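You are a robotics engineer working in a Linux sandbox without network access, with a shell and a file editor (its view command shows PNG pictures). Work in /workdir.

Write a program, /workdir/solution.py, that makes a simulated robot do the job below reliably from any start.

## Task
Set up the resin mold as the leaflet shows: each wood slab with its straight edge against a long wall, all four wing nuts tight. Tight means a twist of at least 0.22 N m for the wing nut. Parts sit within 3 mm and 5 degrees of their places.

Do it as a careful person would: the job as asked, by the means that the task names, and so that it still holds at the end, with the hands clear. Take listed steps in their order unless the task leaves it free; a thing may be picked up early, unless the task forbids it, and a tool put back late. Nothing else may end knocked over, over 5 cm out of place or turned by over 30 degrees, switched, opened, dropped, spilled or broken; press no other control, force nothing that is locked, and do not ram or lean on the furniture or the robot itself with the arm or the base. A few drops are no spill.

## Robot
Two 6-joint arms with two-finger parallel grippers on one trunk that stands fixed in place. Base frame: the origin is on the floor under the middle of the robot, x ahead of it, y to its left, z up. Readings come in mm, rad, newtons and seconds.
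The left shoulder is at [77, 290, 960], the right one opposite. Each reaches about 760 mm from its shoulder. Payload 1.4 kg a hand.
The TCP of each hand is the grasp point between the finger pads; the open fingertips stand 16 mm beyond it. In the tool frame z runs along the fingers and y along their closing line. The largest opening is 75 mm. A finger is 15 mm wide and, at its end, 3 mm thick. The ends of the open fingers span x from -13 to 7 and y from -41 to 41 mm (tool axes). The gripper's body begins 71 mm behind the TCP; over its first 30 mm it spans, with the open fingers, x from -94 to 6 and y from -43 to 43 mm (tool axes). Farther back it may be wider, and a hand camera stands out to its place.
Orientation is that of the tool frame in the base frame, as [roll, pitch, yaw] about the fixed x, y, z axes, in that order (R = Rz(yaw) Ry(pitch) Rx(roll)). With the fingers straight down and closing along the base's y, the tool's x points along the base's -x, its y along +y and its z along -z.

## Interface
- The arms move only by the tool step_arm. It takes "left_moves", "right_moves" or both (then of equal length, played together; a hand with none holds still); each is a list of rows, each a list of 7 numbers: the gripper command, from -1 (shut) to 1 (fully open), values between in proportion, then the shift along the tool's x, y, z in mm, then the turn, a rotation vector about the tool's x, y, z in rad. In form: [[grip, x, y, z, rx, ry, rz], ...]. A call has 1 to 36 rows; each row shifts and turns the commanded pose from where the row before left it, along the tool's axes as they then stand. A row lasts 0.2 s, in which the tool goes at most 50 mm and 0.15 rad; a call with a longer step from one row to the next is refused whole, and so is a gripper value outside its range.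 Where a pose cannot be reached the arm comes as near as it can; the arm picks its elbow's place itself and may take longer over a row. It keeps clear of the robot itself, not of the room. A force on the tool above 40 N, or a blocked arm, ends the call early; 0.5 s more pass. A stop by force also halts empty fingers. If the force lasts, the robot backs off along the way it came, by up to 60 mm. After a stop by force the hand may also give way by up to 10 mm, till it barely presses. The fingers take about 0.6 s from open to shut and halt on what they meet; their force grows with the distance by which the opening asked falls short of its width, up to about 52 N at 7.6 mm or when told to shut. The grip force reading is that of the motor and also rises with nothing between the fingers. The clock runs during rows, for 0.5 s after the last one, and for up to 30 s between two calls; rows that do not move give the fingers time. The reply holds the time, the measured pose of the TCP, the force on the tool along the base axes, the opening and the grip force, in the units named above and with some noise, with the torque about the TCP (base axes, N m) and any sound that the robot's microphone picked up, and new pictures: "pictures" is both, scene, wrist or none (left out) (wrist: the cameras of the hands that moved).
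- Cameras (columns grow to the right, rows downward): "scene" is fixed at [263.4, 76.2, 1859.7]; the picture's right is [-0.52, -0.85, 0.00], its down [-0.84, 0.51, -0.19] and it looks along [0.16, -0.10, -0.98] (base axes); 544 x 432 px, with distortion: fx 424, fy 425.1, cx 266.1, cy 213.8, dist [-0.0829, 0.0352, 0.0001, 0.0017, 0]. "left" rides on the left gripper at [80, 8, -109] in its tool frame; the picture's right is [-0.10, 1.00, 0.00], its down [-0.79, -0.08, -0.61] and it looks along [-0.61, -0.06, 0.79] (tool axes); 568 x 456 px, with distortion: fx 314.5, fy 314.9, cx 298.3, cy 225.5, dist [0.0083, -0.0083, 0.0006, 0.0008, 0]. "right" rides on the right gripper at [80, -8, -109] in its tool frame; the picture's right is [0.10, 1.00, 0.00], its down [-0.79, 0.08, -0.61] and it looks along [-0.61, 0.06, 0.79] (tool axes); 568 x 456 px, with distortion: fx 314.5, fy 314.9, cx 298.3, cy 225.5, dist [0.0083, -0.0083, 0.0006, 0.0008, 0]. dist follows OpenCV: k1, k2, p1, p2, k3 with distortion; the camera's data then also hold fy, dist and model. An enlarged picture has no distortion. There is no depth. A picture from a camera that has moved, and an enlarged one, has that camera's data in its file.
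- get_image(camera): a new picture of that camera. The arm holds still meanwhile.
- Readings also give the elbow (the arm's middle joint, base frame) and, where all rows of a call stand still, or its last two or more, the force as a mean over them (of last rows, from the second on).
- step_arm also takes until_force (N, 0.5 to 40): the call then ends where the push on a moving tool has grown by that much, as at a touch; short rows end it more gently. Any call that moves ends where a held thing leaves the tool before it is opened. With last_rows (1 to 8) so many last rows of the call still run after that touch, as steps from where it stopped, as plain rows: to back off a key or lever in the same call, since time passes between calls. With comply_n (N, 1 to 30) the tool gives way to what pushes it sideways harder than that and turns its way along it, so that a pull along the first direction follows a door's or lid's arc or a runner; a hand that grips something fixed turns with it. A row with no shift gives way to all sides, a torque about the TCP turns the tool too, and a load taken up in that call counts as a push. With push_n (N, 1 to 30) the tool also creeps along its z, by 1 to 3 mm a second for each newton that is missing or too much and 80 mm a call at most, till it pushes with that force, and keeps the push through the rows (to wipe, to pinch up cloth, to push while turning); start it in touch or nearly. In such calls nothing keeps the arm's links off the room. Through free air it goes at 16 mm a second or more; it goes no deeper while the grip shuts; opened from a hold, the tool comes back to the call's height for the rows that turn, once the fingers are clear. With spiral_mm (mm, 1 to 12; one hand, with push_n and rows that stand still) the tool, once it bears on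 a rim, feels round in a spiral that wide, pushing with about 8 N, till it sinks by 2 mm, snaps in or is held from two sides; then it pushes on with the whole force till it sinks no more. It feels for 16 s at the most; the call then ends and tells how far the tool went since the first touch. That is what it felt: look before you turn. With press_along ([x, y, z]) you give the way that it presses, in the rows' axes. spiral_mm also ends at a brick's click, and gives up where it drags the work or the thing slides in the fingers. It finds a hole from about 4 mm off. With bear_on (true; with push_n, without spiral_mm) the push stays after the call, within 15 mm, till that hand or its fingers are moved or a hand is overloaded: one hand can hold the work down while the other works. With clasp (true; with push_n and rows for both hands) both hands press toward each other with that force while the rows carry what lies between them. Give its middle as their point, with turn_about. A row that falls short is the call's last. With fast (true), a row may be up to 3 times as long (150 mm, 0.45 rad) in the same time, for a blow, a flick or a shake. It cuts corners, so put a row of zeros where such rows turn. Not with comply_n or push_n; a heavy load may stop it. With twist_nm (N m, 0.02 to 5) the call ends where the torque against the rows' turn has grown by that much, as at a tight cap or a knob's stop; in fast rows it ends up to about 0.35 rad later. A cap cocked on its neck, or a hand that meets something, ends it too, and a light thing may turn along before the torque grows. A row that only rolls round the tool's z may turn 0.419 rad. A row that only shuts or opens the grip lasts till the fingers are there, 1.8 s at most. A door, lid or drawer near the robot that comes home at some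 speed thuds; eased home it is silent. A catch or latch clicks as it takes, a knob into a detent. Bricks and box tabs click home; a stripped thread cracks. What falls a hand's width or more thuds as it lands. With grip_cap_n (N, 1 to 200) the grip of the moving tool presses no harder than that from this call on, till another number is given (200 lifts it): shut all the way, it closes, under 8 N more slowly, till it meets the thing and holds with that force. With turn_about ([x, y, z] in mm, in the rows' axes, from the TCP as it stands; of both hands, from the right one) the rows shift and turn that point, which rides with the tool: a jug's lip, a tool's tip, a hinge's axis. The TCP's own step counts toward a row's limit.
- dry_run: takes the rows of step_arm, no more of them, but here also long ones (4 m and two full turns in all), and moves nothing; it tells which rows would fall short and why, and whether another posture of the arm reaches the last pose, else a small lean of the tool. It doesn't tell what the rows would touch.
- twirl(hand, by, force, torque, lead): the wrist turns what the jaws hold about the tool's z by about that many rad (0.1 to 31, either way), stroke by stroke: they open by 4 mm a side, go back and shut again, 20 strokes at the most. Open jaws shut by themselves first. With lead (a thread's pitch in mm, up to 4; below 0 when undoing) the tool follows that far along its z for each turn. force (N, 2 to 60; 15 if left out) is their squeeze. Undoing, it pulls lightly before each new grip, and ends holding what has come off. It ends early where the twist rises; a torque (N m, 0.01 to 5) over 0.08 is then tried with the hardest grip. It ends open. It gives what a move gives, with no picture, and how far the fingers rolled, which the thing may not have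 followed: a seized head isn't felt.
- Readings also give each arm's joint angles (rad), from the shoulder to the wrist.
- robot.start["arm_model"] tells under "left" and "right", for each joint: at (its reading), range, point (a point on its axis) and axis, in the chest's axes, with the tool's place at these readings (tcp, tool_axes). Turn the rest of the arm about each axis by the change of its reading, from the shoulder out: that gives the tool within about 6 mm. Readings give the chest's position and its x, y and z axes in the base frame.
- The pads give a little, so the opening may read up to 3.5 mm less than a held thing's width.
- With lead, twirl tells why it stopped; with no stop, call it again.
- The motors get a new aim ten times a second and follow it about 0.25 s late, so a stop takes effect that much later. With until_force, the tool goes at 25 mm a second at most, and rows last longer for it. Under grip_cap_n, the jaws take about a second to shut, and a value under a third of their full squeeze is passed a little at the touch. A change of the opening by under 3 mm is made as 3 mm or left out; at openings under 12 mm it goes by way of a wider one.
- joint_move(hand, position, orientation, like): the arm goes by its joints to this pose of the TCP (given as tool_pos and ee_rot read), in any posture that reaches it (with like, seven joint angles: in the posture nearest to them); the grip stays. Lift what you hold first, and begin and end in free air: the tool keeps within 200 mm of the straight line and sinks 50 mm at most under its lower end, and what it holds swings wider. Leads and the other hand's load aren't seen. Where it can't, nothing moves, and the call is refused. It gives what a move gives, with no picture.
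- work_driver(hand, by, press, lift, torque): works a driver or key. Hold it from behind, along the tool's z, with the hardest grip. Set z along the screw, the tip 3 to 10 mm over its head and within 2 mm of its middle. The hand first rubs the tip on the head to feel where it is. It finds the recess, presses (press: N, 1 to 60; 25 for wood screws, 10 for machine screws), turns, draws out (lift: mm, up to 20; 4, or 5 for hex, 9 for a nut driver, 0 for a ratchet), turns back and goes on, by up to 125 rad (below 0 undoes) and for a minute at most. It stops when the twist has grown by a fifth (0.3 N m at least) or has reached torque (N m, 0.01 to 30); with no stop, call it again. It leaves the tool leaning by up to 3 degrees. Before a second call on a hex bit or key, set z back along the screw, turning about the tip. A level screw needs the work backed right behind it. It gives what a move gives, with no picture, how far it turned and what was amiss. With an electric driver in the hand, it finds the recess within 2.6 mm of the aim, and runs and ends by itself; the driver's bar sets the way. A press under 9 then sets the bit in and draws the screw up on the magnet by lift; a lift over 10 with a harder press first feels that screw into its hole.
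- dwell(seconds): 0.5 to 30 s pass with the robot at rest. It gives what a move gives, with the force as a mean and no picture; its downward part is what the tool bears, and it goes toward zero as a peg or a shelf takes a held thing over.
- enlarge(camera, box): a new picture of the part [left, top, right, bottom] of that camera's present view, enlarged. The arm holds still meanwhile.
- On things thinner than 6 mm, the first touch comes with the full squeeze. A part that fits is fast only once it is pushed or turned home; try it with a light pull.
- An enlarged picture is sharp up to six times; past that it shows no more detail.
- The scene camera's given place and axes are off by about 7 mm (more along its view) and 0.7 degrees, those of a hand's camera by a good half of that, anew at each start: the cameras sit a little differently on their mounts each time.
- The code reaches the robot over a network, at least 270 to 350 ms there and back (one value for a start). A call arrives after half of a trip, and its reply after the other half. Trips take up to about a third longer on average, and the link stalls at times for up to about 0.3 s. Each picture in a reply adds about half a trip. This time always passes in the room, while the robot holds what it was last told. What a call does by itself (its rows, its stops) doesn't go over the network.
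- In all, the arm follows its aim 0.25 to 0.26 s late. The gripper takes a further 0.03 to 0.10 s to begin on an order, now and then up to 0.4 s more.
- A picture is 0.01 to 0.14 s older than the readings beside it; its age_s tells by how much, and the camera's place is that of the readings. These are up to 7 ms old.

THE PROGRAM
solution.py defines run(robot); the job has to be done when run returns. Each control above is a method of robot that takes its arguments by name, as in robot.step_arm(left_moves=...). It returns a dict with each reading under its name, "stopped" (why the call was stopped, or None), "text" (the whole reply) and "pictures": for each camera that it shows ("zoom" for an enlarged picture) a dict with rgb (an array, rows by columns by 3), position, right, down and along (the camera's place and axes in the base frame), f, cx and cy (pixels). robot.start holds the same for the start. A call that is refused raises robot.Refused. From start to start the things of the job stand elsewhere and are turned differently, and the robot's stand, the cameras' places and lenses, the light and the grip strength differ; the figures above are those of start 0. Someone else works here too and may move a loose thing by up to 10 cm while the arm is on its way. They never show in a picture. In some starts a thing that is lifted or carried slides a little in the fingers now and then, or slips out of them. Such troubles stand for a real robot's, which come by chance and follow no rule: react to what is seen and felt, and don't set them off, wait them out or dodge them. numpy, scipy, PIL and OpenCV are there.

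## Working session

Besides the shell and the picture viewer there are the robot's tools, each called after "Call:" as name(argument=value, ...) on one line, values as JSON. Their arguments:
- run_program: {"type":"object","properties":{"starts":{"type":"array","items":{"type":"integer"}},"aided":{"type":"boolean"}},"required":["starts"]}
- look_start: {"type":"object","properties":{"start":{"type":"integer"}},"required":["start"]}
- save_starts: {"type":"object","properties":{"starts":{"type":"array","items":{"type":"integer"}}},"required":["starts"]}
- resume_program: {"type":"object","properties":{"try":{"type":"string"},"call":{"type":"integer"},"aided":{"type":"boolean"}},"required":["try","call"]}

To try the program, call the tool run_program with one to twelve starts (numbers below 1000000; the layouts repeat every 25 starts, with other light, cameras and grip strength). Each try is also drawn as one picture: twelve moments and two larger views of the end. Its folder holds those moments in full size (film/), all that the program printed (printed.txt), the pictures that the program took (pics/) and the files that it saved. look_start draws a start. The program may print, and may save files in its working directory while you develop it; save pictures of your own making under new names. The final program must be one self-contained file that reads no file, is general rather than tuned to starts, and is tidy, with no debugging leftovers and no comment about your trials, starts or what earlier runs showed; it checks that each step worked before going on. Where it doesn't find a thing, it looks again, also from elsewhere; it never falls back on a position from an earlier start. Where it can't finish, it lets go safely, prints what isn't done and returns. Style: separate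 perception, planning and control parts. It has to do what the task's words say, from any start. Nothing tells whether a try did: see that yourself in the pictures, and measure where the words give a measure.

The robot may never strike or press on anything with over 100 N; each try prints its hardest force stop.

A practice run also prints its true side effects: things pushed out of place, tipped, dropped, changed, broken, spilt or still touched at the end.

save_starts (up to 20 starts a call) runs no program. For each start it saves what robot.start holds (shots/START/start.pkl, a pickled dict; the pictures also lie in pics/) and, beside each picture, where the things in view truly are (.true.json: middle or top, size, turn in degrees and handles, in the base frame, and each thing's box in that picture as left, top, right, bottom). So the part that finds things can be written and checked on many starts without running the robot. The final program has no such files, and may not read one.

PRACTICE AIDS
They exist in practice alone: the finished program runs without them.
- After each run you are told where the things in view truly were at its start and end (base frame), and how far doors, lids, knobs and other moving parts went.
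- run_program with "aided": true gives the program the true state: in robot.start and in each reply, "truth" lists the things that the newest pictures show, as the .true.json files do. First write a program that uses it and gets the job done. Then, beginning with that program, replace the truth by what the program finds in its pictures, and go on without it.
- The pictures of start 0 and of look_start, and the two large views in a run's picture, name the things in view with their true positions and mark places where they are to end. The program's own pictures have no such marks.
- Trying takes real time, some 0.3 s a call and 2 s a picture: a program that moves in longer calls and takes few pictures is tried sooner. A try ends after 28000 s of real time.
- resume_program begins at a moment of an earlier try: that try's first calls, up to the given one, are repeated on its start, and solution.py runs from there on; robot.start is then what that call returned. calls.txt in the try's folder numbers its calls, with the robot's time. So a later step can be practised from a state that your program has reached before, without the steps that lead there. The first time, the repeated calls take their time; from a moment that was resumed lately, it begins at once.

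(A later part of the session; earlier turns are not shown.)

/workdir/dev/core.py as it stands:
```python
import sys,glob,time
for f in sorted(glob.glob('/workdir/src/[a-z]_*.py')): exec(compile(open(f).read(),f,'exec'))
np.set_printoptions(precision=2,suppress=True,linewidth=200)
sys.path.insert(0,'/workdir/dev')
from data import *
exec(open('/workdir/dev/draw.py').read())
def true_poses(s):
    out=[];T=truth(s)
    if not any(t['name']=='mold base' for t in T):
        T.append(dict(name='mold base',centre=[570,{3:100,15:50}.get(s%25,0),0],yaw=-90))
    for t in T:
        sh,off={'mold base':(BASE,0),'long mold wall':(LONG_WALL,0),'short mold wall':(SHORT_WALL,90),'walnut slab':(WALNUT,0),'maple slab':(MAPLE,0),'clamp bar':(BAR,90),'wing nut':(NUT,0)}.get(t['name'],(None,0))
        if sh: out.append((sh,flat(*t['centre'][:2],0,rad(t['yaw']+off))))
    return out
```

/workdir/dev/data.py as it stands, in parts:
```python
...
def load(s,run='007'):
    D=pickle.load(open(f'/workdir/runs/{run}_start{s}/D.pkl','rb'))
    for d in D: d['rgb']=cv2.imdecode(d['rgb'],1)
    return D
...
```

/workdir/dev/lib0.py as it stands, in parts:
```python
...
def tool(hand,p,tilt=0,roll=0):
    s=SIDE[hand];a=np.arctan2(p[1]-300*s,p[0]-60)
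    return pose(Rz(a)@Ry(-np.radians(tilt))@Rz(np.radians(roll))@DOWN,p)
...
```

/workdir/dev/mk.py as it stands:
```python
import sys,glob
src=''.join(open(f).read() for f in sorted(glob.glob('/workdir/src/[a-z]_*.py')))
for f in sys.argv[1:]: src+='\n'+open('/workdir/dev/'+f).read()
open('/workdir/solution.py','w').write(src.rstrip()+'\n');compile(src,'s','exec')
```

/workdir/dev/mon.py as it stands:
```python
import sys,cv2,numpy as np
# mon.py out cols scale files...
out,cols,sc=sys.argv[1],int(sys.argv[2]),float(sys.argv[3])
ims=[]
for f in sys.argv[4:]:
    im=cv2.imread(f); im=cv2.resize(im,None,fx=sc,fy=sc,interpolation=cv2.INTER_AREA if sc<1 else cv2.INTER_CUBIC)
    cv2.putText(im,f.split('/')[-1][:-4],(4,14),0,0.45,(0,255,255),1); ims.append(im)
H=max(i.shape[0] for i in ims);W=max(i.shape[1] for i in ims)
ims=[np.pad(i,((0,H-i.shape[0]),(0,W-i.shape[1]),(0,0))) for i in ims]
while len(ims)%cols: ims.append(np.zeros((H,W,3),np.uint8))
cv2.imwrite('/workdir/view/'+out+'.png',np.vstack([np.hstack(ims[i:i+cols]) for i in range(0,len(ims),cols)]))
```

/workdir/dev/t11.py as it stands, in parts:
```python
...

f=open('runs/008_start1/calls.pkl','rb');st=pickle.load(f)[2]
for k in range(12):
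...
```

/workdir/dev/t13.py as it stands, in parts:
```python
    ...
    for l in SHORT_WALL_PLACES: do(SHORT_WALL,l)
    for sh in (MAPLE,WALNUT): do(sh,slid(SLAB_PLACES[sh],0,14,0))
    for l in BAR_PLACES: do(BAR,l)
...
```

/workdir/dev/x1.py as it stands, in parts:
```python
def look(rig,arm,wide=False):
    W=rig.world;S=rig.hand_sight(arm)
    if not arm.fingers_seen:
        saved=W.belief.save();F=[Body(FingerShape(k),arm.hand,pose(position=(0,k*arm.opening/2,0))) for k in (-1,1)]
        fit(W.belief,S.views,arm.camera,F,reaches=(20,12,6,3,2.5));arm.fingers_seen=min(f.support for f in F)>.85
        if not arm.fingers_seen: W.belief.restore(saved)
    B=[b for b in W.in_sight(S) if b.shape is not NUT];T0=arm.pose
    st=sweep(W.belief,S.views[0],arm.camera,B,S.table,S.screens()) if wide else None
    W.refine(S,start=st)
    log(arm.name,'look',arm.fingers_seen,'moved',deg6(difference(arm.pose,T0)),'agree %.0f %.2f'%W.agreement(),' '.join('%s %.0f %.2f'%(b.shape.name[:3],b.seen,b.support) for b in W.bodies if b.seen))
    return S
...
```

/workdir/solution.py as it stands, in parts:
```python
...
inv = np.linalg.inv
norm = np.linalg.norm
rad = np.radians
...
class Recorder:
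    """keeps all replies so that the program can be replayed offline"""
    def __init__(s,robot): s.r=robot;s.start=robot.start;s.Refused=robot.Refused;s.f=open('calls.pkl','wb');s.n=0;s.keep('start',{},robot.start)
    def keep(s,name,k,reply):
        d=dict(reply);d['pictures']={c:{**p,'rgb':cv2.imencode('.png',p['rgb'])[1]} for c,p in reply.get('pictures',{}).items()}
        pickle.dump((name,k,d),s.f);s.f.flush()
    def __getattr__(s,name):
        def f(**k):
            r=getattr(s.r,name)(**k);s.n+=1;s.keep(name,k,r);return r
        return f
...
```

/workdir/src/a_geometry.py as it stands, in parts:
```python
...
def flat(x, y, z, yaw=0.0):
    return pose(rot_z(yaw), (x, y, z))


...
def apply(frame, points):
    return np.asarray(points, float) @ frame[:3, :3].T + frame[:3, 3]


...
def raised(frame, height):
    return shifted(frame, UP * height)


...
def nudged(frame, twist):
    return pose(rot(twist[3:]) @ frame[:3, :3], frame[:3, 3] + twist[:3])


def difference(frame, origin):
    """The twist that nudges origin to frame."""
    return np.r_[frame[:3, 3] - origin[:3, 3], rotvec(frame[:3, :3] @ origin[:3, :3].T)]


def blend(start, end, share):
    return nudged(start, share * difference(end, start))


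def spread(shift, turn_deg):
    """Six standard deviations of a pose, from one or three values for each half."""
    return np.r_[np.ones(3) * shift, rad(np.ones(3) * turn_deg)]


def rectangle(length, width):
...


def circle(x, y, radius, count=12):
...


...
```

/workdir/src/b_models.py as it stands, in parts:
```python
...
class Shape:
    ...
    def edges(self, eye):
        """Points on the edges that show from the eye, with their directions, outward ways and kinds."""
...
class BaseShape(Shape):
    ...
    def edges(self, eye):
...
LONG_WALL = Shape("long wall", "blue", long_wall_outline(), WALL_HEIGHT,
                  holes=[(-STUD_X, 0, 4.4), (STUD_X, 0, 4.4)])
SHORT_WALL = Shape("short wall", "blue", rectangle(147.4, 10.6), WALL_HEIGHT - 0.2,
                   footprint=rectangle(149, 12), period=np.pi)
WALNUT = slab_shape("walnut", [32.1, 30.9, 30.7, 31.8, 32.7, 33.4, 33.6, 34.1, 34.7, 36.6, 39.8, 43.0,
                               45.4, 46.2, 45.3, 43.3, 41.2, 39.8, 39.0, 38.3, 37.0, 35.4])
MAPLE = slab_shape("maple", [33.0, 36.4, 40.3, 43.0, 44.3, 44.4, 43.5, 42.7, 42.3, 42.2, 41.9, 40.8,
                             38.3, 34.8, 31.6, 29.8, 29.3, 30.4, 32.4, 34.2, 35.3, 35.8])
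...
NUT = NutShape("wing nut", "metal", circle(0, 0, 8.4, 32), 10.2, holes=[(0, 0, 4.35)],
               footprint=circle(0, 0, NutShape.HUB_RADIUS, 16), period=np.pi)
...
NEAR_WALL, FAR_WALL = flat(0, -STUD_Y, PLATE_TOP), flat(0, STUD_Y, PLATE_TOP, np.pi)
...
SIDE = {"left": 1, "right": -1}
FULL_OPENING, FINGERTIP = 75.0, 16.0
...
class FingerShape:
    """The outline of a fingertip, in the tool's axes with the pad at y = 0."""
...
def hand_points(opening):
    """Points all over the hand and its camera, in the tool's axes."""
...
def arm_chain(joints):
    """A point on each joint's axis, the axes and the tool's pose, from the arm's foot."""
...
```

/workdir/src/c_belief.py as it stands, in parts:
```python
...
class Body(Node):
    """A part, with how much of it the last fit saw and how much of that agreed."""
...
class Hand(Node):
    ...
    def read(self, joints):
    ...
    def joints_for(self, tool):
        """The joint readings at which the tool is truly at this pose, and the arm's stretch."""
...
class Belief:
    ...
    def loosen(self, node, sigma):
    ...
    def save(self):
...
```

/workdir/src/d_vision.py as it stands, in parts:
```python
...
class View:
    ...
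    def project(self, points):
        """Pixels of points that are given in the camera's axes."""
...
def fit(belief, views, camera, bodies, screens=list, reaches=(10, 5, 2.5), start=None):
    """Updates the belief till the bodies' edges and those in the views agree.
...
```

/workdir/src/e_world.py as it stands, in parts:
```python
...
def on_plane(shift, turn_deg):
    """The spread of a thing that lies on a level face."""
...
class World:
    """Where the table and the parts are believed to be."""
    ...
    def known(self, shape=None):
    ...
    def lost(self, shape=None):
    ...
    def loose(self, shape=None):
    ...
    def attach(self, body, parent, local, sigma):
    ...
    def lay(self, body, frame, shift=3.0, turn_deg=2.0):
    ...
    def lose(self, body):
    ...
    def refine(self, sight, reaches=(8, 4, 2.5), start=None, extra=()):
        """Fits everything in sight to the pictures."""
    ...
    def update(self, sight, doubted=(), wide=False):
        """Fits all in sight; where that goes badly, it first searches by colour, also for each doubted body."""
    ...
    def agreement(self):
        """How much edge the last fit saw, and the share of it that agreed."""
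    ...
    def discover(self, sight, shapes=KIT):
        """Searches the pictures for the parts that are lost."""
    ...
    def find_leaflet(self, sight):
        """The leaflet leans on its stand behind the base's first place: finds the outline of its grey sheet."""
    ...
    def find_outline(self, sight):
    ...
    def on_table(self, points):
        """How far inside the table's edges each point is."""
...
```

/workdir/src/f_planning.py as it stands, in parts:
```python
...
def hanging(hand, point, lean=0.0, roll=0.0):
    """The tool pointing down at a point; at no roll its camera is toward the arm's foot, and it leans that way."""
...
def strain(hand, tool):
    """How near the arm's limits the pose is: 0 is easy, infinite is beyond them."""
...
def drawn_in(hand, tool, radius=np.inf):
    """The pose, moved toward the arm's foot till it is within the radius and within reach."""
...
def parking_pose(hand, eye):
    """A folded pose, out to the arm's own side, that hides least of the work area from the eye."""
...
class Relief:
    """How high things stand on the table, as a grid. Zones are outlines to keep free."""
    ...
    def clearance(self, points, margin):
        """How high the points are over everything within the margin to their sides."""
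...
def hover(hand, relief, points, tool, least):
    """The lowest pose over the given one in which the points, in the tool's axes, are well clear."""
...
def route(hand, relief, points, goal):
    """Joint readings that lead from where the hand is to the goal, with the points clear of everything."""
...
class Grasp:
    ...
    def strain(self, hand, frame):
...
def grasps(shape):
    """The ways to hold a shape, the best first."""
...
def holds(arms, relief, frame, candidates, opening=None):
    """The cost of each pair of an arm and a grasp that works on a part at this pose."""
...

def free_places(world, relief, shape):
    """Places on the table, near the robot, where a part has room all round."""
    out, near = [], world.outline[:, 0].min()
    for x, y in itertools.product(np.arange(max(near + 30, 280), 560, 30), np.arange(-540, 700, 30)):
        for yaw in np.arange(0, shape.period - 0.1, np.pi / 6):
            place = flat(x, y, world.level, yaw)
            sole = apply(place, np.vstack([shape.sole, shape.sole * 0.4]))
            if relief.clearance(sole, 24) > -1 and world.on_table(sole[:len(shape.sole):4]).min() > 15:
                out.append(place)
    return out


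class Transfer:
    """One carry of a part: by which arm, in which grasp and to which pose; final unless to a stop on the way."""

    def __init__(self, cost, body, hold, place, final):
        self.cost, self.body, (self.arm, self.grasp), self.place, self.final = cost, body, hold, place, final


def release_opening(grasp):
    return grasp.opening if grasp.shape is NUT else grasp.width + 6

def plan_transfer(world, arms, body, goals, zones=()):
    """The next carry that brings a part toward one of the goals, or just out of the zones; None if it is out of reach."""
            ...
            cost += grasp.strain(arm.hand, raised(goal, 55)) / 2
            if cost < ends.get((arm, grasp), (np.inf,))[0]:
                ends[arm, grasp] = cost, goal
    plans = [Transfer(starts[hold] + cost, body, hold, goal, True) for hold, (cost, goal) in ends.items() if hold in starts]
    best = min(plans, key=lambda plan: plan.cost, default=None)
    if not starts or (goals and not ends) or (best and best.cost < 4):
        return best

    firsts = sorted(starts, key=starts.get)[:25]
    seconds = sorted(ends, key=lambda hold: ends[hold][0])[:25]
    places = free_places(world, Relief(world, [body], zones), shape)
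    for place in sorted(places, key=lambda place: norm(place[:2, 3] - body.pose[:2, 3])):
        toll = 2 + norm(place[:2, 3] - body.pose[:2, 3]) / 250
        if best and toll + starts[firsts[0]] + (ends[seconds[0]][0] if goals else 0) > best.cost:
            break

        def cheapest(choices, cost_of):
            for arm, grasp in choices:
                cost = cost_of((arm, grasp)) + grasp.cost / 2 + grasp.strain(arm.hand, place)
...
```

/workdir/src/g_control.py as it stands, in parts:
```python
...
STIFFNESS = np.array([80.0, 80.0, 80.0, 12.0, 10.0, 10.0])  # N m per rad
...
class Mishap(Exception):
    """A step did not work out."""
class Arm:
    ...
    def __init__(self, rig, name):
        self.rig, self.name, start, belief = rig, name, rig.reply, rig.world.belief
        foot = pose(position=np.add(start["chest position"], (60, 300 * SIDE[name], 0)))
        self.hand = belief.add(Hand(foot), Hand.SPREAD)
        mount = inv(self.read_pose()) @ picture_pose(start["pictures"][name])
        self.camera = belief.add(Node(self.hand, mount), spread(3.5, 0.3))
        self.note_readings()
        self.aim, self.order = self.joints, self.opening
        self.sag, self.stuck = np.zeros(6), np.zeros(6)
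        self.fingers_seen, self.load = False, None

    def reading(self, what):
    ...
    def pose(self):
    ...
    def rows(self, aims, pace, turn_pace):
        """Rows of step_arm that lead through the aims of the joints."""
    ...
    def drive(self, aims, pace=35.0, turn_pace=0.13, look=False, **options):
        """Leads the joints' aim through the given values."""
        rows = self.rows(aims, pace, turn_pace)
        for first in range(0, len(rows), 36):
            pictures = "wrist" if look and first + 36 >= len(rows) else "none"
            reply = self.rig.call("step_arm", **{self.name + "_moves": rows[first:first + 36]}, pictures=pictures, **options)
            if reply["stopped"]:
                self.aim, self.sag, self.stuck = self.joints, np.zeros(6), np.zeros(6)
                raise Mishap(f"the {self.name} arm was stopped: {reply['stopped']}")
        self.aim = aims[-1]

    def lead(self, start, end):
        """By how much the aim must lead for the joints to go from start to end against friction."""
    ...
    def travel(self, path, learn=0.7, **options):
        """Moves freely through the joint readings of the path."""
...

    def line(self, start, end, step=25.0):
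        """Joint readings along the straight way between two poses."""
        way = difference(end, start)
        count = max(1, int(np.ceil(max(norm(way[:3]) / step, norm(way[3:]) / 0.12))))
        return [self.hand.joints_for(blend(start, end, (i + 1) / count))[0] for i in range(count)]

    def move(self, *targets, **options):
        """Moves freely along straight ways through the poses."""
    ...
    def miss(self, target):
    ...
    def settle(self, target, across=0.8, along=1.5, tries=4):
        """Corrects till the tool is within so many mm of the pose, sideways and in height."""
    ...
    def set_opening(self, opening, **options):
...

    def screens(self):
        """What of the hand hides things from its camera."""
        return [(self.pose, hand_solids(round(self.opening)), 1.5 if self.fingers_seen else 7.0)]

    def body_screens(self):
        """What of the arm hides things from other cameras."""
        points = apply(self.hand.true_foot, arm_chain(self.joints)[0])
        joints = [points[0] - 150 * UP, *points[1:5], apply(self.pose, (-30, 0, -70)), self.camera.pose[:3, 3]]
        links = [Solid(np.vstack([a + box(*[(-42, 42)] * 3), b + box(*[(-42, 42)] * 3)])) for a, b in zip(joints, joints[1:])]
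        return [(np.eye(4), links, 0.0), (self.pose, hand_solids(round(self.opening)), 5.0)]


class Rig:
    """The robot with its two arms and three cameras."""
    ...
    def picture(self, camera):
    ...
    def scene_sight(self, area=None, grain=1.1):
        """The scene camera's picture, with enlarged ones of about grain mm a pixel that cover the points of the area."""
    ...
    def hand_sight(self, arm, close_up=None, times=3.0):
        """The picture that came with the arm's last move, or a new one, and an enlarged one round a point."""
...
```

```bash
cd /workdir; python - <<'E'
s=open('src/f_planning.py').read()
a=s.index('def free_places');b=s.index('class Transfer')
s=s[:a]+'''def free_places(world, relief, shape):
    """Places on the table, near the robot, where a part has room all round; its ends may overhang."""
    out, near, margin = [], world.outline[:, 0].min(), 30 if shape is NUT else 10
    for x, y in itertools.product(np.arange(max(near + 28, 270), 580, 22), np.arange(-540, 700, 25)):
        for yaw in np.arange(0, shape.period - 0.1, np.pi / 8):
            place = flat(x, y, world.level, yaw)
            if (relief.clearance(apply(place, np.vstack([shape.sole, shape.sole * 0.4])), margin) > -1
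                    and world.on_table(apply(place, rectangle(shape.length / 2, shape.width) @ np.eye(2, 3))).min() > 14):
                out.append(place)
    return out


def best_few(costs, count=8):
    """The cheapest holds of each arm and each way round."""
    groups = {}
    for arm, grasp in sorted(costs, key=costs.get):
        groups.setdefault((arm, grasp.tool[1, 1] > 0), []).append((arm, grasp))
    return sorted((hold for group in groups.values() for hold in group[:count]), key=costs.get)


'''+s[b:]
s=s.replace('''    firsts = sorted(starts, key=starts.get)[:25]
    seconds = sorted(ends, key=lambda hold: ends[hold][0])[:25]
''','''    firsts, seconds = best_few(starts), best_few({hold: cost for hold, (cost, _) in ends.items()})
''')
open('src/f_planning.py','w').write(s)
s=open('dev/t13.py').read()
s=s.replace("for sh in (MAPLE,WALNUT)","for sh in (WALNUT,MAPLE)")
open('dev/t13.py','w').write(s)
E
(python dev/t13.py $(seq 0 12) > /tmp/a.txt & python dev/t13.py $(seq 13 24) > /tmp/b.txt; wait; cat /tmp/a.txt /tmp/b.txt)
```

```text
0 13s wiR>(9.0 o2 l47)
1 8s wi NONE[0,32]
2 12s cl NONE[0,170]
3 14s wiR>(9.0 o0 l47)
4 11s wiR>(9.1 o-10 l53)
5 8s cl NONE[0,156]
6 10s 
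7 13s 
8 9s wi NONE[0,32]
9 9s 
10 12s cl NONE[0,166] wiR>(8.4 o-2 l39)
11 12s wiR>(11.5 o-2 l53)
12 10s waL!(4.3 o-14 l35) wiR>(8.0 o-2 l39) wi NONE[0,32]
13 12s 
14 9s wi NONE[0,32]
15 10s 
16 15s cl NONE[0,166] wiR>(11.4 o7 l52)
17 12s wiR>(9.1 o10 l53)
18 10s 
19 16s clL>(9.0 o-35 l43) wiR>(7.7 o-10 l47)
20 11s 
21 7s 
22 10s 
23 11s wiR>(7.2 o-3 l29) wiR>(8.2 o9 l46)
24 12s wiR>(9.5 o11 l53)
```

```bash
cd /workdir; python - <<'E'
s=open('src/g_control.py').read()
s=s.replace('''    def line(self, start, end, step=25.0):''','''    def press(self, poses, force=(0, 0, 0), **options):
        """Leads the tool through the poses, with the aim beyond them by what gives the force, in N."""
        aims, start = [], self.joints
        for tool, push in zip(poses, np.broadcast_to(force, (len(poses), 3))):
            joints = self.hand.joints_for(tool)[0]
            points, axes, frame = arm_chain(joints)
            self.stuck, start = self.lead(start, joints), joints
            aims.append(joints + self.sag + self.stuck + np.cross(axes, frame[:3, 3] - points) @ push / 1000 / STIFFNESS)
        self.drive(aims, **options)

    def relax(self, **options):
        """Brings the aim back to where the tool is, so that it stops pressing."""
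        self.stuck = np.zeros(6)
        self.drive([self.joints + self.sag], **options)

    def line(self, start, end, step=25.0):''')
s=s.replace('''    def screens(self):''','''    def points(self):
        """Points all over the hand and what it holds, in the tool's axes."""
        points = hand_points(round(max(self.order, self.opening)))
        if self.load is None:
            return points
        return np.vstack([points, apply(self.load.state, np.vstack([self.load.shape.sole, self.load.shape.sole * 0.4]))])

    def screens(self):''')
s=s.replace('''        self.fingers_seen, self.load = False, None
''','''        self.fingers_seen, self.load, self.parked = False, None, False
''')
s=s.replace('''        self.aim = aims[-1]
''','''        self.aim = aims[-1]
''').replace('''        rows = self.rows(aims, pace, turn_pace)
''','''        rows, self.parked = self.rows(aims, pace, turn_pace), False
''')
s=s.replace('''    def body_screens(self):''','''    def calibrate_camera(self, sight):
        """Finds where the camera sits, from the open fingertips in its picture."""
        belief = self.rig.world.belief
        before = belief.save()
        tips = [Body(FingerShape(side), self.hand, pose(position=(0, side * self.opening / 2, 0))) for side in (-1, 1)]
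        fit(belief, sight.views, self.camera, tips, reaches=(20, 12, 6, 3, 2.5))
        self.fingers_seen = min(tip.support for tip in tips) > 0.85
        if not self.fingers_seen:
            belief.restore(before)

    def body_screens(self):''')
open('src/g_control.py','w').write(s)
E
cat > src/h_handling.py <<'E'

# ======================================================================================
# Control: looking, taking, carrying and fitting
# ======================================================================================
IN_HAND = spread([1.5, 0.5, 1.5], [0.7, 2.0, 0.7])
SLIP = spread([0.8, 0.1, 0.8], [0.15, 1.0, 0.15])
QUICK = dict(pace=48, turn_pace=0.148)


class Handler:
    """The skills that the job is made of."""

    def __init__(self, robot):
        self.world = World()
        self.rig = Rig(robot, self.world)
        self.arms, self.base = self.rig.arms, self.world.base

    # ---- looking ----
    def look(self, arm, doubted=(), wide=False, close_up=None):
        sight = self.rig.hand_sight(arm, close_up)
        if not arm.fingers_seen and arm.load is None and arm.opening > 40:
            arm.calibrate_camera(sight)
        if arm.load is not None:
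            self.world.belief.loosen(arm.load, SLIP)
        self.world.update(sight, doubted, wide)
        log_look(self, arm, sight)
        return sight

    def survey(self):
        """Parks the arms and searches the scene camera's pictures for what is lost."""
        world, rig = self.world, self.rig
        for arm in self.arms:
            self.park(arm)
        if world.outline is None:
            world.find_outline(rig.scene_sight())
        area = np.array([(x, y, world.level + 10) for x in range(230, 800, 20) for y in range(-560, 740, 20)])
        sight = rig.scene_sight(area[world.on_table(area) > 25])
        world.discover(sight)
        world.refine(sight)
        return sight

    def calibrate(self):
        """Looks at the parts from several postures of each arm, which tells how its readings are off."""
        centre = self.base.pose[:3, 3]
        for arm in self.arms:
            for count, (back, aside, height, lean, roll) in enumerate(
                    [(170, 40, 220, 12, 0), (170, 270, 220, 10, 0), (130, 170, 140, 5, 75), (150, 120, 140, 5, -75),
                     (120, 20, 130, 22, 20)]):
                point = centre + [-back, SIDE[arm.name] * aside, height]
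                tool = drawn_in(arm.hand, hanging(arm.hand, point, rad(lean), rad(roll)))
                arm.travel([arm.hand.joints_for(tool)[0]], look=True, **QUICK)
                sight = self.look(arm, wide=count == 0)
                if count < 2:
                    self.world.discover(sight)
            self.park(arm)

    # ---- moving ----
    def park(self, arm):
        if not arm.parked:
            tool = parking_pose(arm.hand, self.rig.scene_camera.pose[:3, 3])
            arm.travel(route(arm.hand, Relief(self.world), arm.points(), tool), **QUICK)
            arm.parked = True

    def go_over(self, arm, tool, least):
        """Brings the hand, clear of everything, to at least so many mm over a pose."""
        for other in self.arms:
            if other is not arm:
                self.park(other)
        relief, points = Relief(self.world), arm.points()
        above = hover(arm.hand, relief, points, tool, least)
        if above is None:
            raise Mishap("there is no room over the place")
        arm.travel(route(arm.hand, relief, points, above), look=True, **({} if arm.load else QUICK))

    def rise(self, arm, least=35):
        """Lifts the hand till it is clear of everything."""
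        above = hover(arm.hand, Relief(self.world), arm.points(), arm.pose, least)
        if above is None:
            above = drawn_in(arm.hand, raised(arm.pose, 90))
        start = arm.pose
        arm.move(pose(start[:3, :3], (*start[:2, 3], start[2, 3] + 0.6 * (above - start)[2, 3])), above, pace=20, look=True)

    def tool_for(self, arm, frame):
        """The tool's pose that puts what it holds at the frame."""
        return frame @ inv(arm.load.state)

    # ---- taking and letting go ----
    def reach(self, arm, body, grasp):
        """Looks at a part from close by, and puts the open fingers round it."""
        expected, arm.order = body.pose, grasp.opening
        self.go_over(arm, body.pose @ grasp.tool, 40)
        watched = body if body.parent is self.world.table else self.base
        self.world.belief.loosen(watched, on_plane(2, 2))
        self.look(arm, [body])
        if body.support < 0.55:
            if watched is body:
                self.world.lose(body)
            raise Mishap(f"the {body.shape.name} is not where it was")
        if norm(body.pose[:3, 3] - expected[:3, 3]) > 15:
            raise Mishap(f"the {body.shape.name} has moved")
        tool = body.pose @ grasp.tool
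        over = raised(tool, body.shape.top)
        arm.move(over, pace=20)
        arm.settle(over, 1.5, 3.0, 2)
        arm.move(tool, pace=10, learn=0)
        log('  reach', deg6(arm.miss(tool)))
        if arm.miss(tool)[2] < -2.5:
            arm.move(raised(tool, arm.miss(tool)[2] / 2), pace=10, learn=0)
        if arm.miss(tool)[2] < -5:
            raise Mishap(f"the fingers did not get down beside the {body.shape.name}")

    def take(self, arm, body, grasp):
        self.reach(arm, body, grasp)
        arm.set_opening(0)
        log('  shut', arm.opening, grasp.width)
        if abs(arm.opening + 1 - grasp.width) > 5:
            raise Mishap(f"the fingers did not close on the {body.shape.name}")
        local, seen = inv(grasp.tool), inv(arm.pose) @ body.pose
        local = nudged(local, difference(seen, local) * [1, 0, 1, 0, 1, 0])
        self.world.attach(body, arm.hand, local, IN_HAND)
        arm.load = body
        self.rise(arm)
        self.check_load(arm)
        log('  held', deg6(difference(body.state, local)))

    def check_load(self, arm, doubted=()):
        body = arm.load
        if arm.opening < 1.5:
            arm.load = None
            self.world.lose(body)
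            raise Mishap(f"the {body.shape.name} slipped from the fingers")
        self.look(arm, [body, *doubted])

    def let_go(self, arm, opening):
        arm.relax()
        arm.set_opening(opening)
        arm.load = None

    def set_down(self, arm, place, opening):
        body = arm.load
        self.go_over(arm, self.tool_for(arm, place), 20)
        self.check_load(arm)
        arm.move(self.tool_for(arm, raised(place, 5)), pace=15)
        arm.press([self.tool_for(arm, place)], (0, 0, -2), pace=4)
        log('  down', deg6(difference(body.pose, place)))
        frame = body.pose
        self.let_go(arm, opening)
        self.world.lay(body, frame, 2, 1.5)
        self.rise(arm)
        self.look(arm, [body])

    # ---- fitting ----
    def offset(self, body, local):
        """How a part lies against a place on the base, in the place's axes."""
        return difference(inv(self.base.pose @ local) @ body.pose, np.eye(4))

    def line_up(self, arm, local, height):
        """Brings what the hand holds to just over a place on the base, by sight."""
        body = arm.load
        self.go_over(arm, self.tool_for(arm, self.base.pose @ local), height + 12)
        self.world.belief.loosen(self.base, on_plane(1, 0.5))
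        self.check_load(arm, [self.base])
        for _ in range(5):
            arm.move(self.tool_for(arm, self.base.pose @ raised(local, height)), pace=10, learn=0.5, look=True)
            self.check_load(arm, [self.base])
            off = self.offset(body, raised(local, height))
            log('  line', deg6(off))
            if norm(off[:2]) < 1.2 and abs(off[2]) < 2.5 and norm(off[3:]) < 0.012:
                break

    def work_in(self, arm, local, entry, radius=5.0, swing=rad(1.2), force=3.0):
        """Bears lightly on the rim and circles ever wider till the part sinks in."""
        body, place = arm.load, self.base.pose @ local
        for first, last in ((0.0, 0.35), (0.35, 0.7), (0.7, 1.0), (1.0, 0.2)):
            poses = []
            for step, size in enumerate(np.linspace(first, last, 18)):
                angle = step * 2 * np.pi / 6
                twist = [size * radius * np.cos(angle), size * radius * np.sin(angle), entry - 3, 0, 0,
                         min(1, 0.3 + size) * swing * np.sin(angle * 2 / 3)]
                poses.append(self.tool_for(arm, nudged(place, np.array(twist))))
            arm.press(poses, (0, 0, -force))
            off = self.offset(body, raised(local, entry))
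            log('  work', deg6(off))
            if off[2] < -3:
                return True
        return False

    def push_home(self, arm, local):
        body, place = arm.load, self.base.pose @ local
        for force in (2, 5, 9):
            height = self.offset(body, local)[2]
            poses = [self.tool_for(arm, nudged(place, np.array([0, 0, z, 0, 0, 0.006 * (-1) ** i])))
                     for i, z in enumerate([*np.arange(height - 3, 0, -4), 0, 0, 0])]
            arm.press(poses, (0, 0, -force))
            log('  home', deg6(self.offset(body, local)))
            if self.offset(body, local)[2] < 2.5:
                return True
        return False

    def insert(self, arm, local, entry):
        for _ in range(5):
            self.line_up(arm, local, entry + 4)
            if self.work_in(arm, local, entry) and self.push_home(arm, local):
                return
            arm.relax()
            self.rise(arm, 15)
        raise Mishap(f"the {arm.load.shape.name} did not go in")

    def tow(self, handle, goal):
        """Slides the base over the table to the goal, holding a part that is mounted on it."""
        world, base = self.world, self.base
        relief = Relief(world)
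        starts = holds(self.arms, relief, handle.pose, grasps(handle.shape))
        costs = {(arm, grasp): cost + grasp.cost + grasp.strain(arm.hand, goal @ handle.state)
                 for (arm, grasp), cost in starts.items()}
        if min(costs.values(), default=np.inf) == np.inf:
            raise Mishap("the base is out of reach")
        arm, grasp = min(costs, key=costs.get)
        self.reach(arm, handle, grasp)
        arm.set_opening(0)
        grip, effort = inv(base.pose) @ arm.pose, 4.0
        for _ in range(12):
            start, end = arm.pose, goal @ grip
            way = (end - start)[:3, 3] * [1, 1, 0]
            log('  tow', way, effort, deg6(arm.miss(end))[2:], arm.reading('wrist_force'))
            if norm(way) < 6:
                break
            start = pose(start[:3, :3], (*start[:2, 3], end[2, 3]))
            share = min(1, 60 / norm(way))
            arm.press([blend(start, end, share * i / 8) for i in range(1, 9)], effort * way / norm(way), pace=15)
            lag = (blend(start, end, share) - arm.pose)[:3, 3] @ way / norm(way)
            effort = np.clip(effort + 0.12 * lag, 2, 22)
        frame = arm.pose @ inv(grip)
        self.let_go(arm, grasp.width + 10)
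        world.lay(base, frame, 5, 2)
        self.rise(arm)
        self.look(arm, [base], wide=True)
        log('  towed', deg6(difference(base.pose, frame)), base.pose[:3, 3])
E
cat > dev/dbg.py <<'E'
import pickle,time,traceback,io,os
np.set_printoptions(precision=1,suppress=True,linewidth=200)
LOGF=open('log.txt','w');REC=None
def log(*a):
    print('%3d'%(REC.n if REC else 0),*['%.1f'%x if isinstance(x,float) else x for x in a],file=LOGF,flush=True)
class Recorder:
    """keeps all replies so that the program can be replayed offline"""
    def __init__(s,robot,n=0):
        global REC
        REC=s;s.r=robot;s.start=robot.start;s.Refused=robot.Refused;s.f=open('calls.pkl','wb');s.n=n;s.keep('start',{},robot.start)
    def keep(s,name,k,reply):
        d=dict(reply);d['pictures']={c:{**p,'rgb':cv2.imencode('.png',p['rgb'])[1]} for c,p in reply.get('pictures',{}).items()}
        pickle.dump((name,k,d),s.f);s.f.flush()
    def __getattr__(s,name):
        def f(**k):
            r=getattr(s.r,name)(**k);s.n+=1;s.keep(name,k,r)
            t=r.get('text','')
            for line in t.split('\n'):
                if any(w in line.lower() for w in ('sound','thud','click','short','slip','stopp')): log('   text:',line[:200])
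            return r
        return f
def deg6(t): return np.asarray(t)*[1,1,1,57.3,57.3,57.3]
def log_look(H,arm,sight):
    W=H.world
    log('   look',arm.name[0],'%.0f %.2f'%W.agreement(),' '.join('%s %.0f %.2f'%(b.shape.name[:3],b.seen,b.support) for b in W.bodies if b.seen and b.support<.8))
    os.makedirs('ov',exist_ok=True);ims=[]
    for v in sight.views:
        im=cv2.resize(v.rgb.astype(np.uint8),None,fx=2,fy=2,interpolation=cv2.INTER_CUBIC)
        for b in W.known():
            T=inv(arm.camera.pose)@b.pose;P=apply(T,b.shape.edges(inv(T)[:3,3])[0]);P=P[P[:,2]>20]
            for p in v.project(P)[::2]: cv2.circle(im,(int(round(p[0]*2+.5)),int(round(p[1]*2+.5))),1,(255,0,0) if b is arm.load else (255,255,0),-1)
        ims.append(cv2.resize(im,(1136,912)))
    cv2.imwrite('ov/%03d.jpg'%REC.n,np.hstack(ims)[:,:,::-1],[1,80])
class Pick(pickle.Pickler):
    def persistent_id(s,o):
        if isinstance(o,Recorder): return 'REC'
        if isinstance(o,type) and globals().get(o.__name__) is o: return o.__name__
        if isinstance(o,Shape): return [k for k,v in globals().items() if v is o][0]
class Unpick(pickle.Unpickler):
    def persistent_load(s,k): return globals()[k]
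def checkpoint(H,name):
    Pick(open('cp_%s.pkl'%name,'wb')).dump((REC.n,H));log('checkpoint',name)
def restore(robot,path):
    R=Recorder(robot);n,H=Unpick(open(path,'rb')).load();R.n=n;H.rig.reply={**robot.start};return H
E
cat > dev/x3.py <<'E'
def bring(H,bodies,locals_,zones=()):
    W=H.world
    for k in range(4):
        goals=[H.base.pose@l for l in locals_]
        p=min((p for b in bodies if (p:=plan_transfer(W,H.arms,b,goals,zones))),key=lambda p:p.cost);bodies=[p.body]
        log('plan',p.body.shape.name,p.arm.name,p.final,p.cost,p.place[:3,3])
        H.take(p.arm,p.body,p.grasp)
        if p.final: return p,locals_[[g is p.place for g in goals].index(True)]
        H.set_down(p.arm,p.place,p.grasp.opening)
        if not goals: return
def mount(H,shape,locals_,entry,zones=()):
    p,local=bring(H,H.world.loose(shape),locals_,zones)
    checkpoint(H,'%03d'%REC.n)
    H.insert(p.arm,local,entry)
    H.let_go(p.arm,release_opening(p.grasp));H.world.attach(p.body,H.base,local,on_plane(.5,.3));H.rise(p.arm);H.look(p.arm,[p.body])
    log('mounted',deg6(H.offset(p.body,local)),p.body.support)
    return p.body
def run(robot):
    H=Handler(Recorder(robot));W=H.world
    S=H.survey();H.calibrate();W.find_outline(S);W.find_leaflet(S);log('lost',[b.shape.name for b in W.lost()],W.outline[:,0].min(),H.base.pose[:3,3])
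    checkpoint(H,'seen')
    bx,by=H.base.pose[:2,3];zone=[np.array([(200,by-150),(200,by+150),(bx+100,by+150),(bx+100,by-150)])]
    wall=mount(H,LONG_WALL,[NEAR_WALL],50,zone)
    for b in W.loose(SHORT_WALL): bring(H,[b],[],zone)
    checkpoint(H,'staged')
    H.tow(wall,flat(max(W.outline[:,0].min()+104,420),by,W.level,-np.pi/2))
    checkpoint(H,'towed')
    for a in H.arms: H.park(a)
E
python dev/mk.py dbg.py x3.py
```

```text
(no output)
```

Call:
run_program(starts=[1])

```text
start 1: the program crashed; ended at 88 s after 26 calls; force stops 0; side effects: none; picture: runs/010_start1/film.png
truly, at the start (base frame, mm): long mold wall middle [526.0, 352.0, 753.0], turned 3.0 degrees; short mold wall middle [378.0, 231.0, 753.0], turned 177.0 degrees; walnut slab middle [473.0, -51.0, 749.0], turned 5.0 degrees; clamp bar middle [483.0, 580.0, 749.0], turned -95.0 degrees; long mold wall middle [622.0, 438.0, 753.0], turned -1.0 degrees; short mold wall middle [428.0, 98.0, 753.0], turned 0.0 degrees; maple slab middle [528.0, -130.0, 749.0], turned -3.0 degrees; clamp bar middle [546.0, 494.0, 749.0], turned -91.0 degrees; wing nut middle [568.0, -280.0, 750.0], turned -45.0 degrees; wing nut middle [431.0, -244.0, 750.0], turned -151.0 degrees; wing nut middle [517.0, -204.0, 750.0], turned 81.0 degrees; wing nut middle [759.0, -195.0, 750.0], turned 46.0 degrees; mold base middle [570.0, 150.0, 772.0], turned -90.0 degrees
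truly, at the end (base frame, mm): long mold wall middle [522.0, 355.0, 753.0], turned 0.0 degrees; short mold wall middle [378.0, 231.0, 753.0], turned 177.0 degrees; walnut slab middle [473.0, -51.0, 749.0], turned 5.0 degrees; clamp bar middle [483.0, 580.0, 749.0], turned -95.0 degrees; long mold wall middle [622.0, 438.0, 753.0], turned -1.0 degrees; short mold wall middle [428.0, 98.0, 753.0], turned 0.0 degrees; maple slab middle [528.0, -130.0, 749.0], turned -3.0 degrees; clamp bar middle [546.0, 494.0, 749.0], turned -91.0 degrees; wing nut middle [568.0, -280.0, 750.0], turned -45.0 degrees; wing nut middle [431.0, -244.0, 750.0], turned -151.0 degrees; wing nut middle [517.0, -204.0, 750.0], turned 81.0 degrees; wing nut middle [759.0, -195.0, 750.0], turned 46.0 degrees; mold base middle [570.0, 150.0, 772.0], turned -90.0 degrees; mold leaflet middle [807.0, 92.0, 873.0], turned -93.0 degrees
Traceback (most recent call last):
  File "solution.py", line 1806, in run
    wall=mount(H,LONG_WALL,[NEAR_WALL],50,zone)
  File "solution.py", line 1797, in mount
    H.insert(p.arm,local,entry)
    ~~~~~~~~^^^^^^^^^^^^^^^^^^^
  File "solution.py", line 1701, in insert
    self.line_up(arm, local, entry + 4)
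    ~~~~~~~~~~~~^^^^^^^^^^^^^^^^^^^^^^^
  File "solution.py", line 1659, in line_up
    self.go_over(arm, self.tool_for(arm, self.base.pose @ local), height + 12)
    ~~~~~~~~~~~~^^^^^^^^^^^^^^^^^^^^^^^^^^^^^^^^^^^^^^^^^^^^^^^^^^^^^^^^^^^^^^
  File "solution.py", line 1572, in go_over
    arm.travel(route(arm.hand, relief, points, above), look=True, **({} if arm.load else QUICK))
    ~~~~~~~~~~^^^^^^^^^^^^^^^^^^^^^^^^^^^^^^^^^^^^^^^^^^^^^^^^^^^^^^^^^^^^^^^^^^^^^^^^^^^^^^^^^^
  File "solution.py", line 1371, in travel
    self.drive(aims, **options)
    ~~~~~~~~~~^^^^^^^^^^^^^^^^^
  File "solution.py", line 1357, in drive
    raise Mishap(f"the {self.name} arm was stopped: {reply['stopped']}")
<run_path>.Mishap: the left arm was stopped: stopped in row 5 (left hand): the held thing left the tool; the commanded pose is now the measured one
```

```bash
cd /workdir; d=runs/010_start1; tail -n +11 $d/log.txt; tail -8 $d/calls.txt | cut -c1-250; ls $d/ov | tail -3; python dev/mon.py a 2 0.65 $(ls $d/ov/* | tail -2) $(ls $d/pics/*.png | tail -1) $(ls $d/film/* | tail -1)
```

```text
 20 lost [] 340.0 [577.  153.9 737.9]
 20 checkpoint seen
 20 plan long wall left True 0.2 [496.  153.7 752.9]
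 21    look l 697 1.00 
 23   reach [ 1.  -2.5 -1.1  0.1  0.  -0.1]
 24   shut 21.8 21.6
 25    look l 670 0.98 
 25   held [ 1.4  0.1 -0.7  0.2  0.9  0.2]
 25 checkpoint 025
 26    text: stopped in row 5 (left hand): the held thing left the tool; the commanded pose is now the measured one
19 68.9 s step_arm
20 74.5 s step_arm
21 78.9 s step_arm
22 80.3 s step_arm
23 82.0 s step_arm
24 83.3 s step_arm
25 84.8 s step_arm
26 87.3 s step_arm
019.jpg
021.jpg
025.jpg
```

View /workdir/view/a.png

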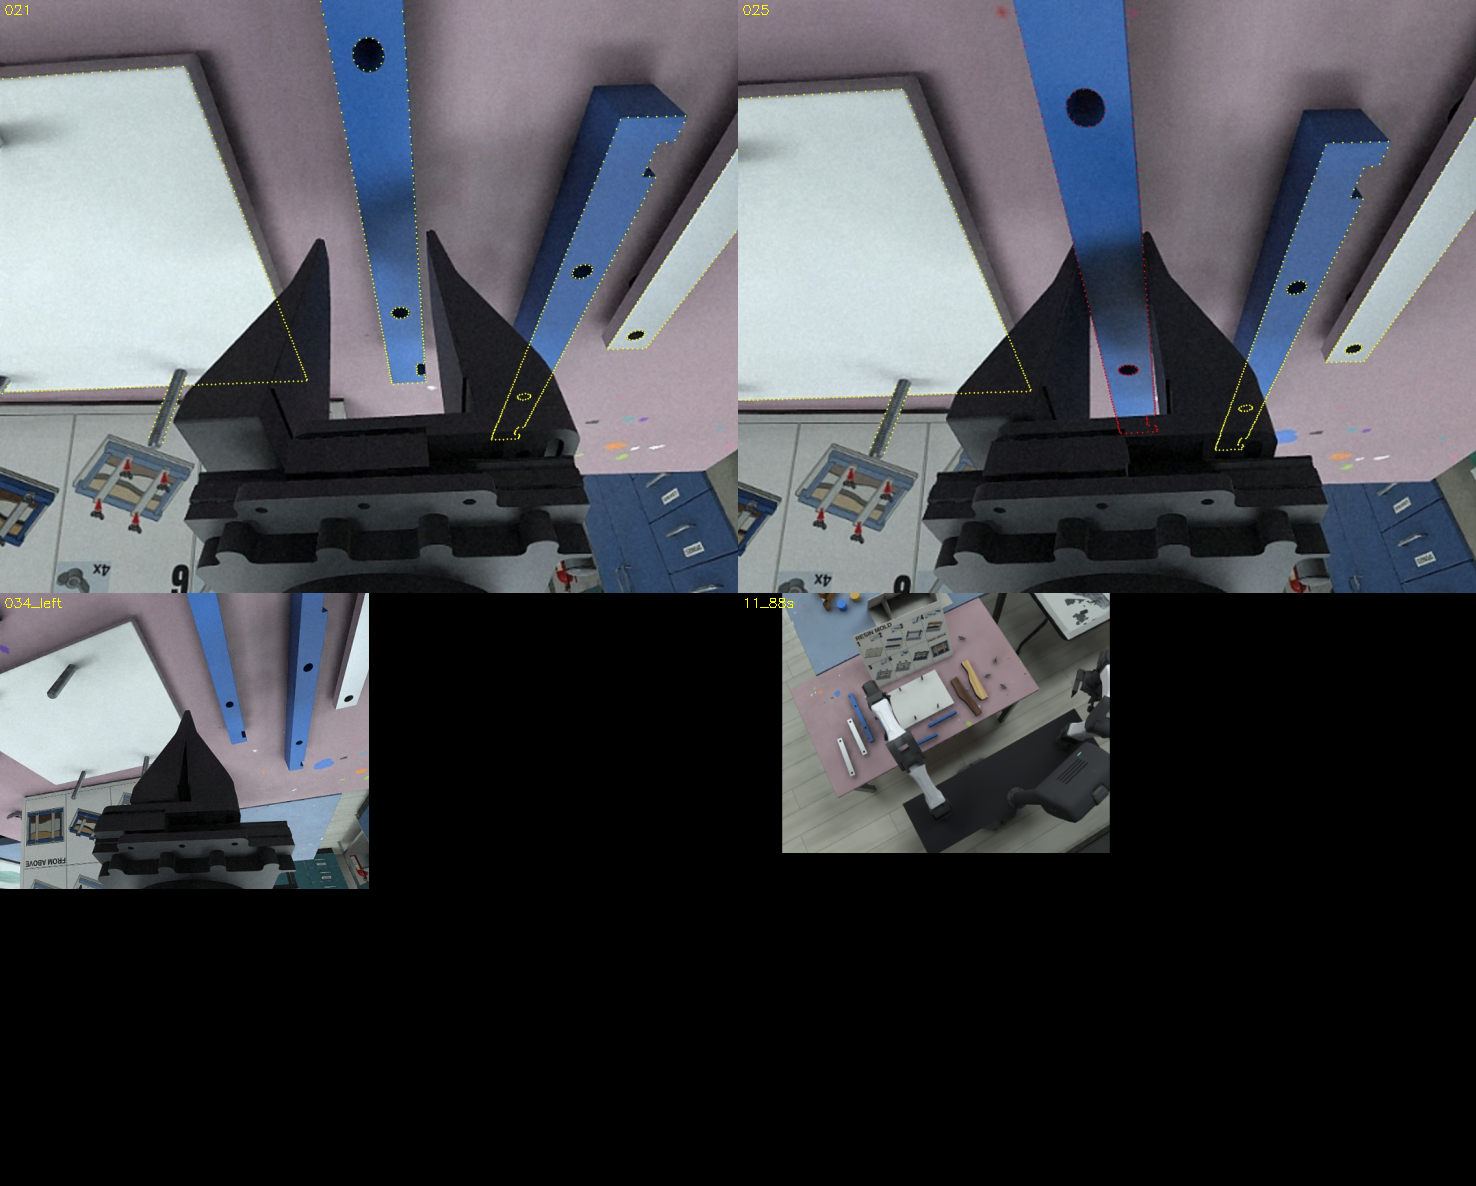

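```bash
cd /workdir; python - <<'E'
s=open('src/h_handling.py').read()
s=s.replace('''    # ---- fitting ----''','''    def free_hands(self):
        """After a mishap: puts down what is still held, and lifts the hands clear."""
        for arm in self.arms:
            if arm.load is not None and arm.opening < 1.5:
                self.world.lose(arm.load)
                arm.load = None
            if arm.parked:
                continue
            if arm.load is None:
                self.let_go(arm, min(FULL_OPENING, arm.opening + 12))
                self.rise(arm)

    # ---- fitting ----''')
open('src/h_handling.py','w').write(s)
s=open('dev/x3.py').read()
s=s.replace("def run(robot):","""def retry(H,f):
    for k in range(4):
        try: return f()
        except Mishap as m: log('MISHAP',m);H.free_hands();H.survey()
def run(robot):""").replace("wall=mount(H,LONG_WALL,[NEAR_WALL],50,zone)","wall=retry(H,lambda:mount(H,LONG_WALL,[NEAR_WALL],50,zone))").replace("bring(H,[b],[],zone)\n","retry(H,lambda:bring(H,[b],[],zone))\n")
open('dev/x3.py','w').write(s)
E
python dev/mk.py dbg.py x3.py
```

```text
(no output)
```

Call:
run_program(starts=[1,6])

```text
start 1: the program ran to its end; ended at 179 s after 68 calls; force stops 0; side effects: none; picture: runs/011_start1/film.png
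truly, at the start (base frame, mm): long mold wall middle [526.0, 352.0, 753.0], turned 3.0 degrees; short mold wall middle [378.0, 231.0, 753.0], turned 177.0 degrees; walnut slab middle [473.0, -51.0, 749.0], turned 5.0 degrees; clamp bar middle [483.0, 580.0, 749.0], turned -95.0 degrees; long mold wall middle [622.0, 438.0, 753.0], turned -1.0 degrees; short mold wall middle [428.0, 98.0, 753.0], turned 0.0 degrees; maple slab middle [528.0, -130.0, 749.0], turned -3.0 degrees; clamp bar middle [546.0, 494.0, 749.0], turned -91.0 degrees; wing nut middle [568.0, -280.0, 750.0], turned -45.0 degrees; wing nut middle [431.0, -244.0, 750.0], turned -151.0 degrees; wing nut middle [517.0, -204.0, 750.0], turned 81.0 degrees; wing nut middle [759.0, -195.0, 750.0], turned 46.0 degrees; mold base middle [570.0, 150.0, 772.0], turned -90.0 degrees
truly, at the end (base frame, mm): long mold wall middle [355.0, 148.0, 768.0], turned -90.0 degrees; short mold wall middle [447.0, 384.0, 753.0], turned -113.0 degrees; walnut slab middle [473.0, -51.0, 749.0], turned 5.0 degrees; clamp bar middle [483.0, 580.0, 749.0], turned -95.0 degrees; long mold wall middle [622.0, 438.0, 753.0], turned -1.0 degrees; short mold wall middle [426.0, 356.0, 753.0], turned 67.0 degrees; maple slab middle [528.0, -130.0, 749.0], turned -3.0 degrees; clamp bar middle [546.0, 494.0, 749.0], turned -91.0 degrees; wing nut middle [568.0, -280.0, 750.0], turned -45.0 degrees; wing nut middle [431.0, -244.0, 750.0], turned -151.0 degrees; wing nut middle [517.0, -204.0, 750.0], turned 81.0 degrees; wing nut middle [759.0, -195.0, 750.0], turned 46.0 degrees

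start 6: the program ran to its end; ended at 187 s after 67 calls; force stops 0; side effects: none; picture: runs/011_start6/film.png
truly, at the start (base frame, mm): long mold wall middle [527.0, 261.0, 753.0], turned -1.0 degrees; short mold wall middle [391.0, 107.0, 753.0], turned -174.0 degrees; walnut slab middle [522.0, -150.0, 749.0], turned -10.0 degrees; clamp bar middle [592.0, 370.0, 749.0], turned -89.0 degrees; long mold wall middle [550.0, 303.0, 753.0], turned -1.0 degrees; short mold wall middle [374.0, -79.0, 753.0], turned -1.0 degrees; maple slab middle [530.0, -250.0, 749.0], turned 0.0 degrees; clamp bar middle [558.0, 471.0, 749.0], turned -73.0 degrees; wing nut middle [466.0, -378.0, 750.0], turned -70.0 degrees; wing nut middle [407.0, -344.0, 750.0], turned 148.0 degrees; wing nut middle [590.0, -316.0, 750.0], turned 22.0 degrees; wing nut middle [636.0, -413.0, 750.0], turned -176.0 degrees; mold base middle [570.0, 50.0, 772.0], turned -90.0 degrees
truly, at the end (base frame, mm): long mold wall middle [362.0, 49.0, 768.0], turned -89.0 degrees; short mold wall middle [402.0, 262.0, 753.0], turned -112.0 degrees; walnut slab middle [522.0, -150.0, 749.0], turned -10.0 degrees; clamp bar middle [592.0, 370.0, 749.0], turned -89.0 degrees; long mold wall middle [550.0, 303.0, 753.0], turned -1.0 degrees; short mold wall middle [380.0, -188.0, 753.0], turned 0.0 degrees; maple slab middle [530.0, -250.0, 749.0], turned 0.0 degrees; clamp bar middle [558.0, 471.0, 749.0], turned -73.0 degrees; wing nut middle [466.0, -378.0, 750.0], turned -70.0 degrees; wing nut middle [407.0, -344.0, 750.0], turned 148.0 degrees; wing nut middle [590.0, -316.0, 750.0], turned 22.0 degrees; wing nut middle [636.0, -413.0, 750.0], turned -176.0 degrees
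```

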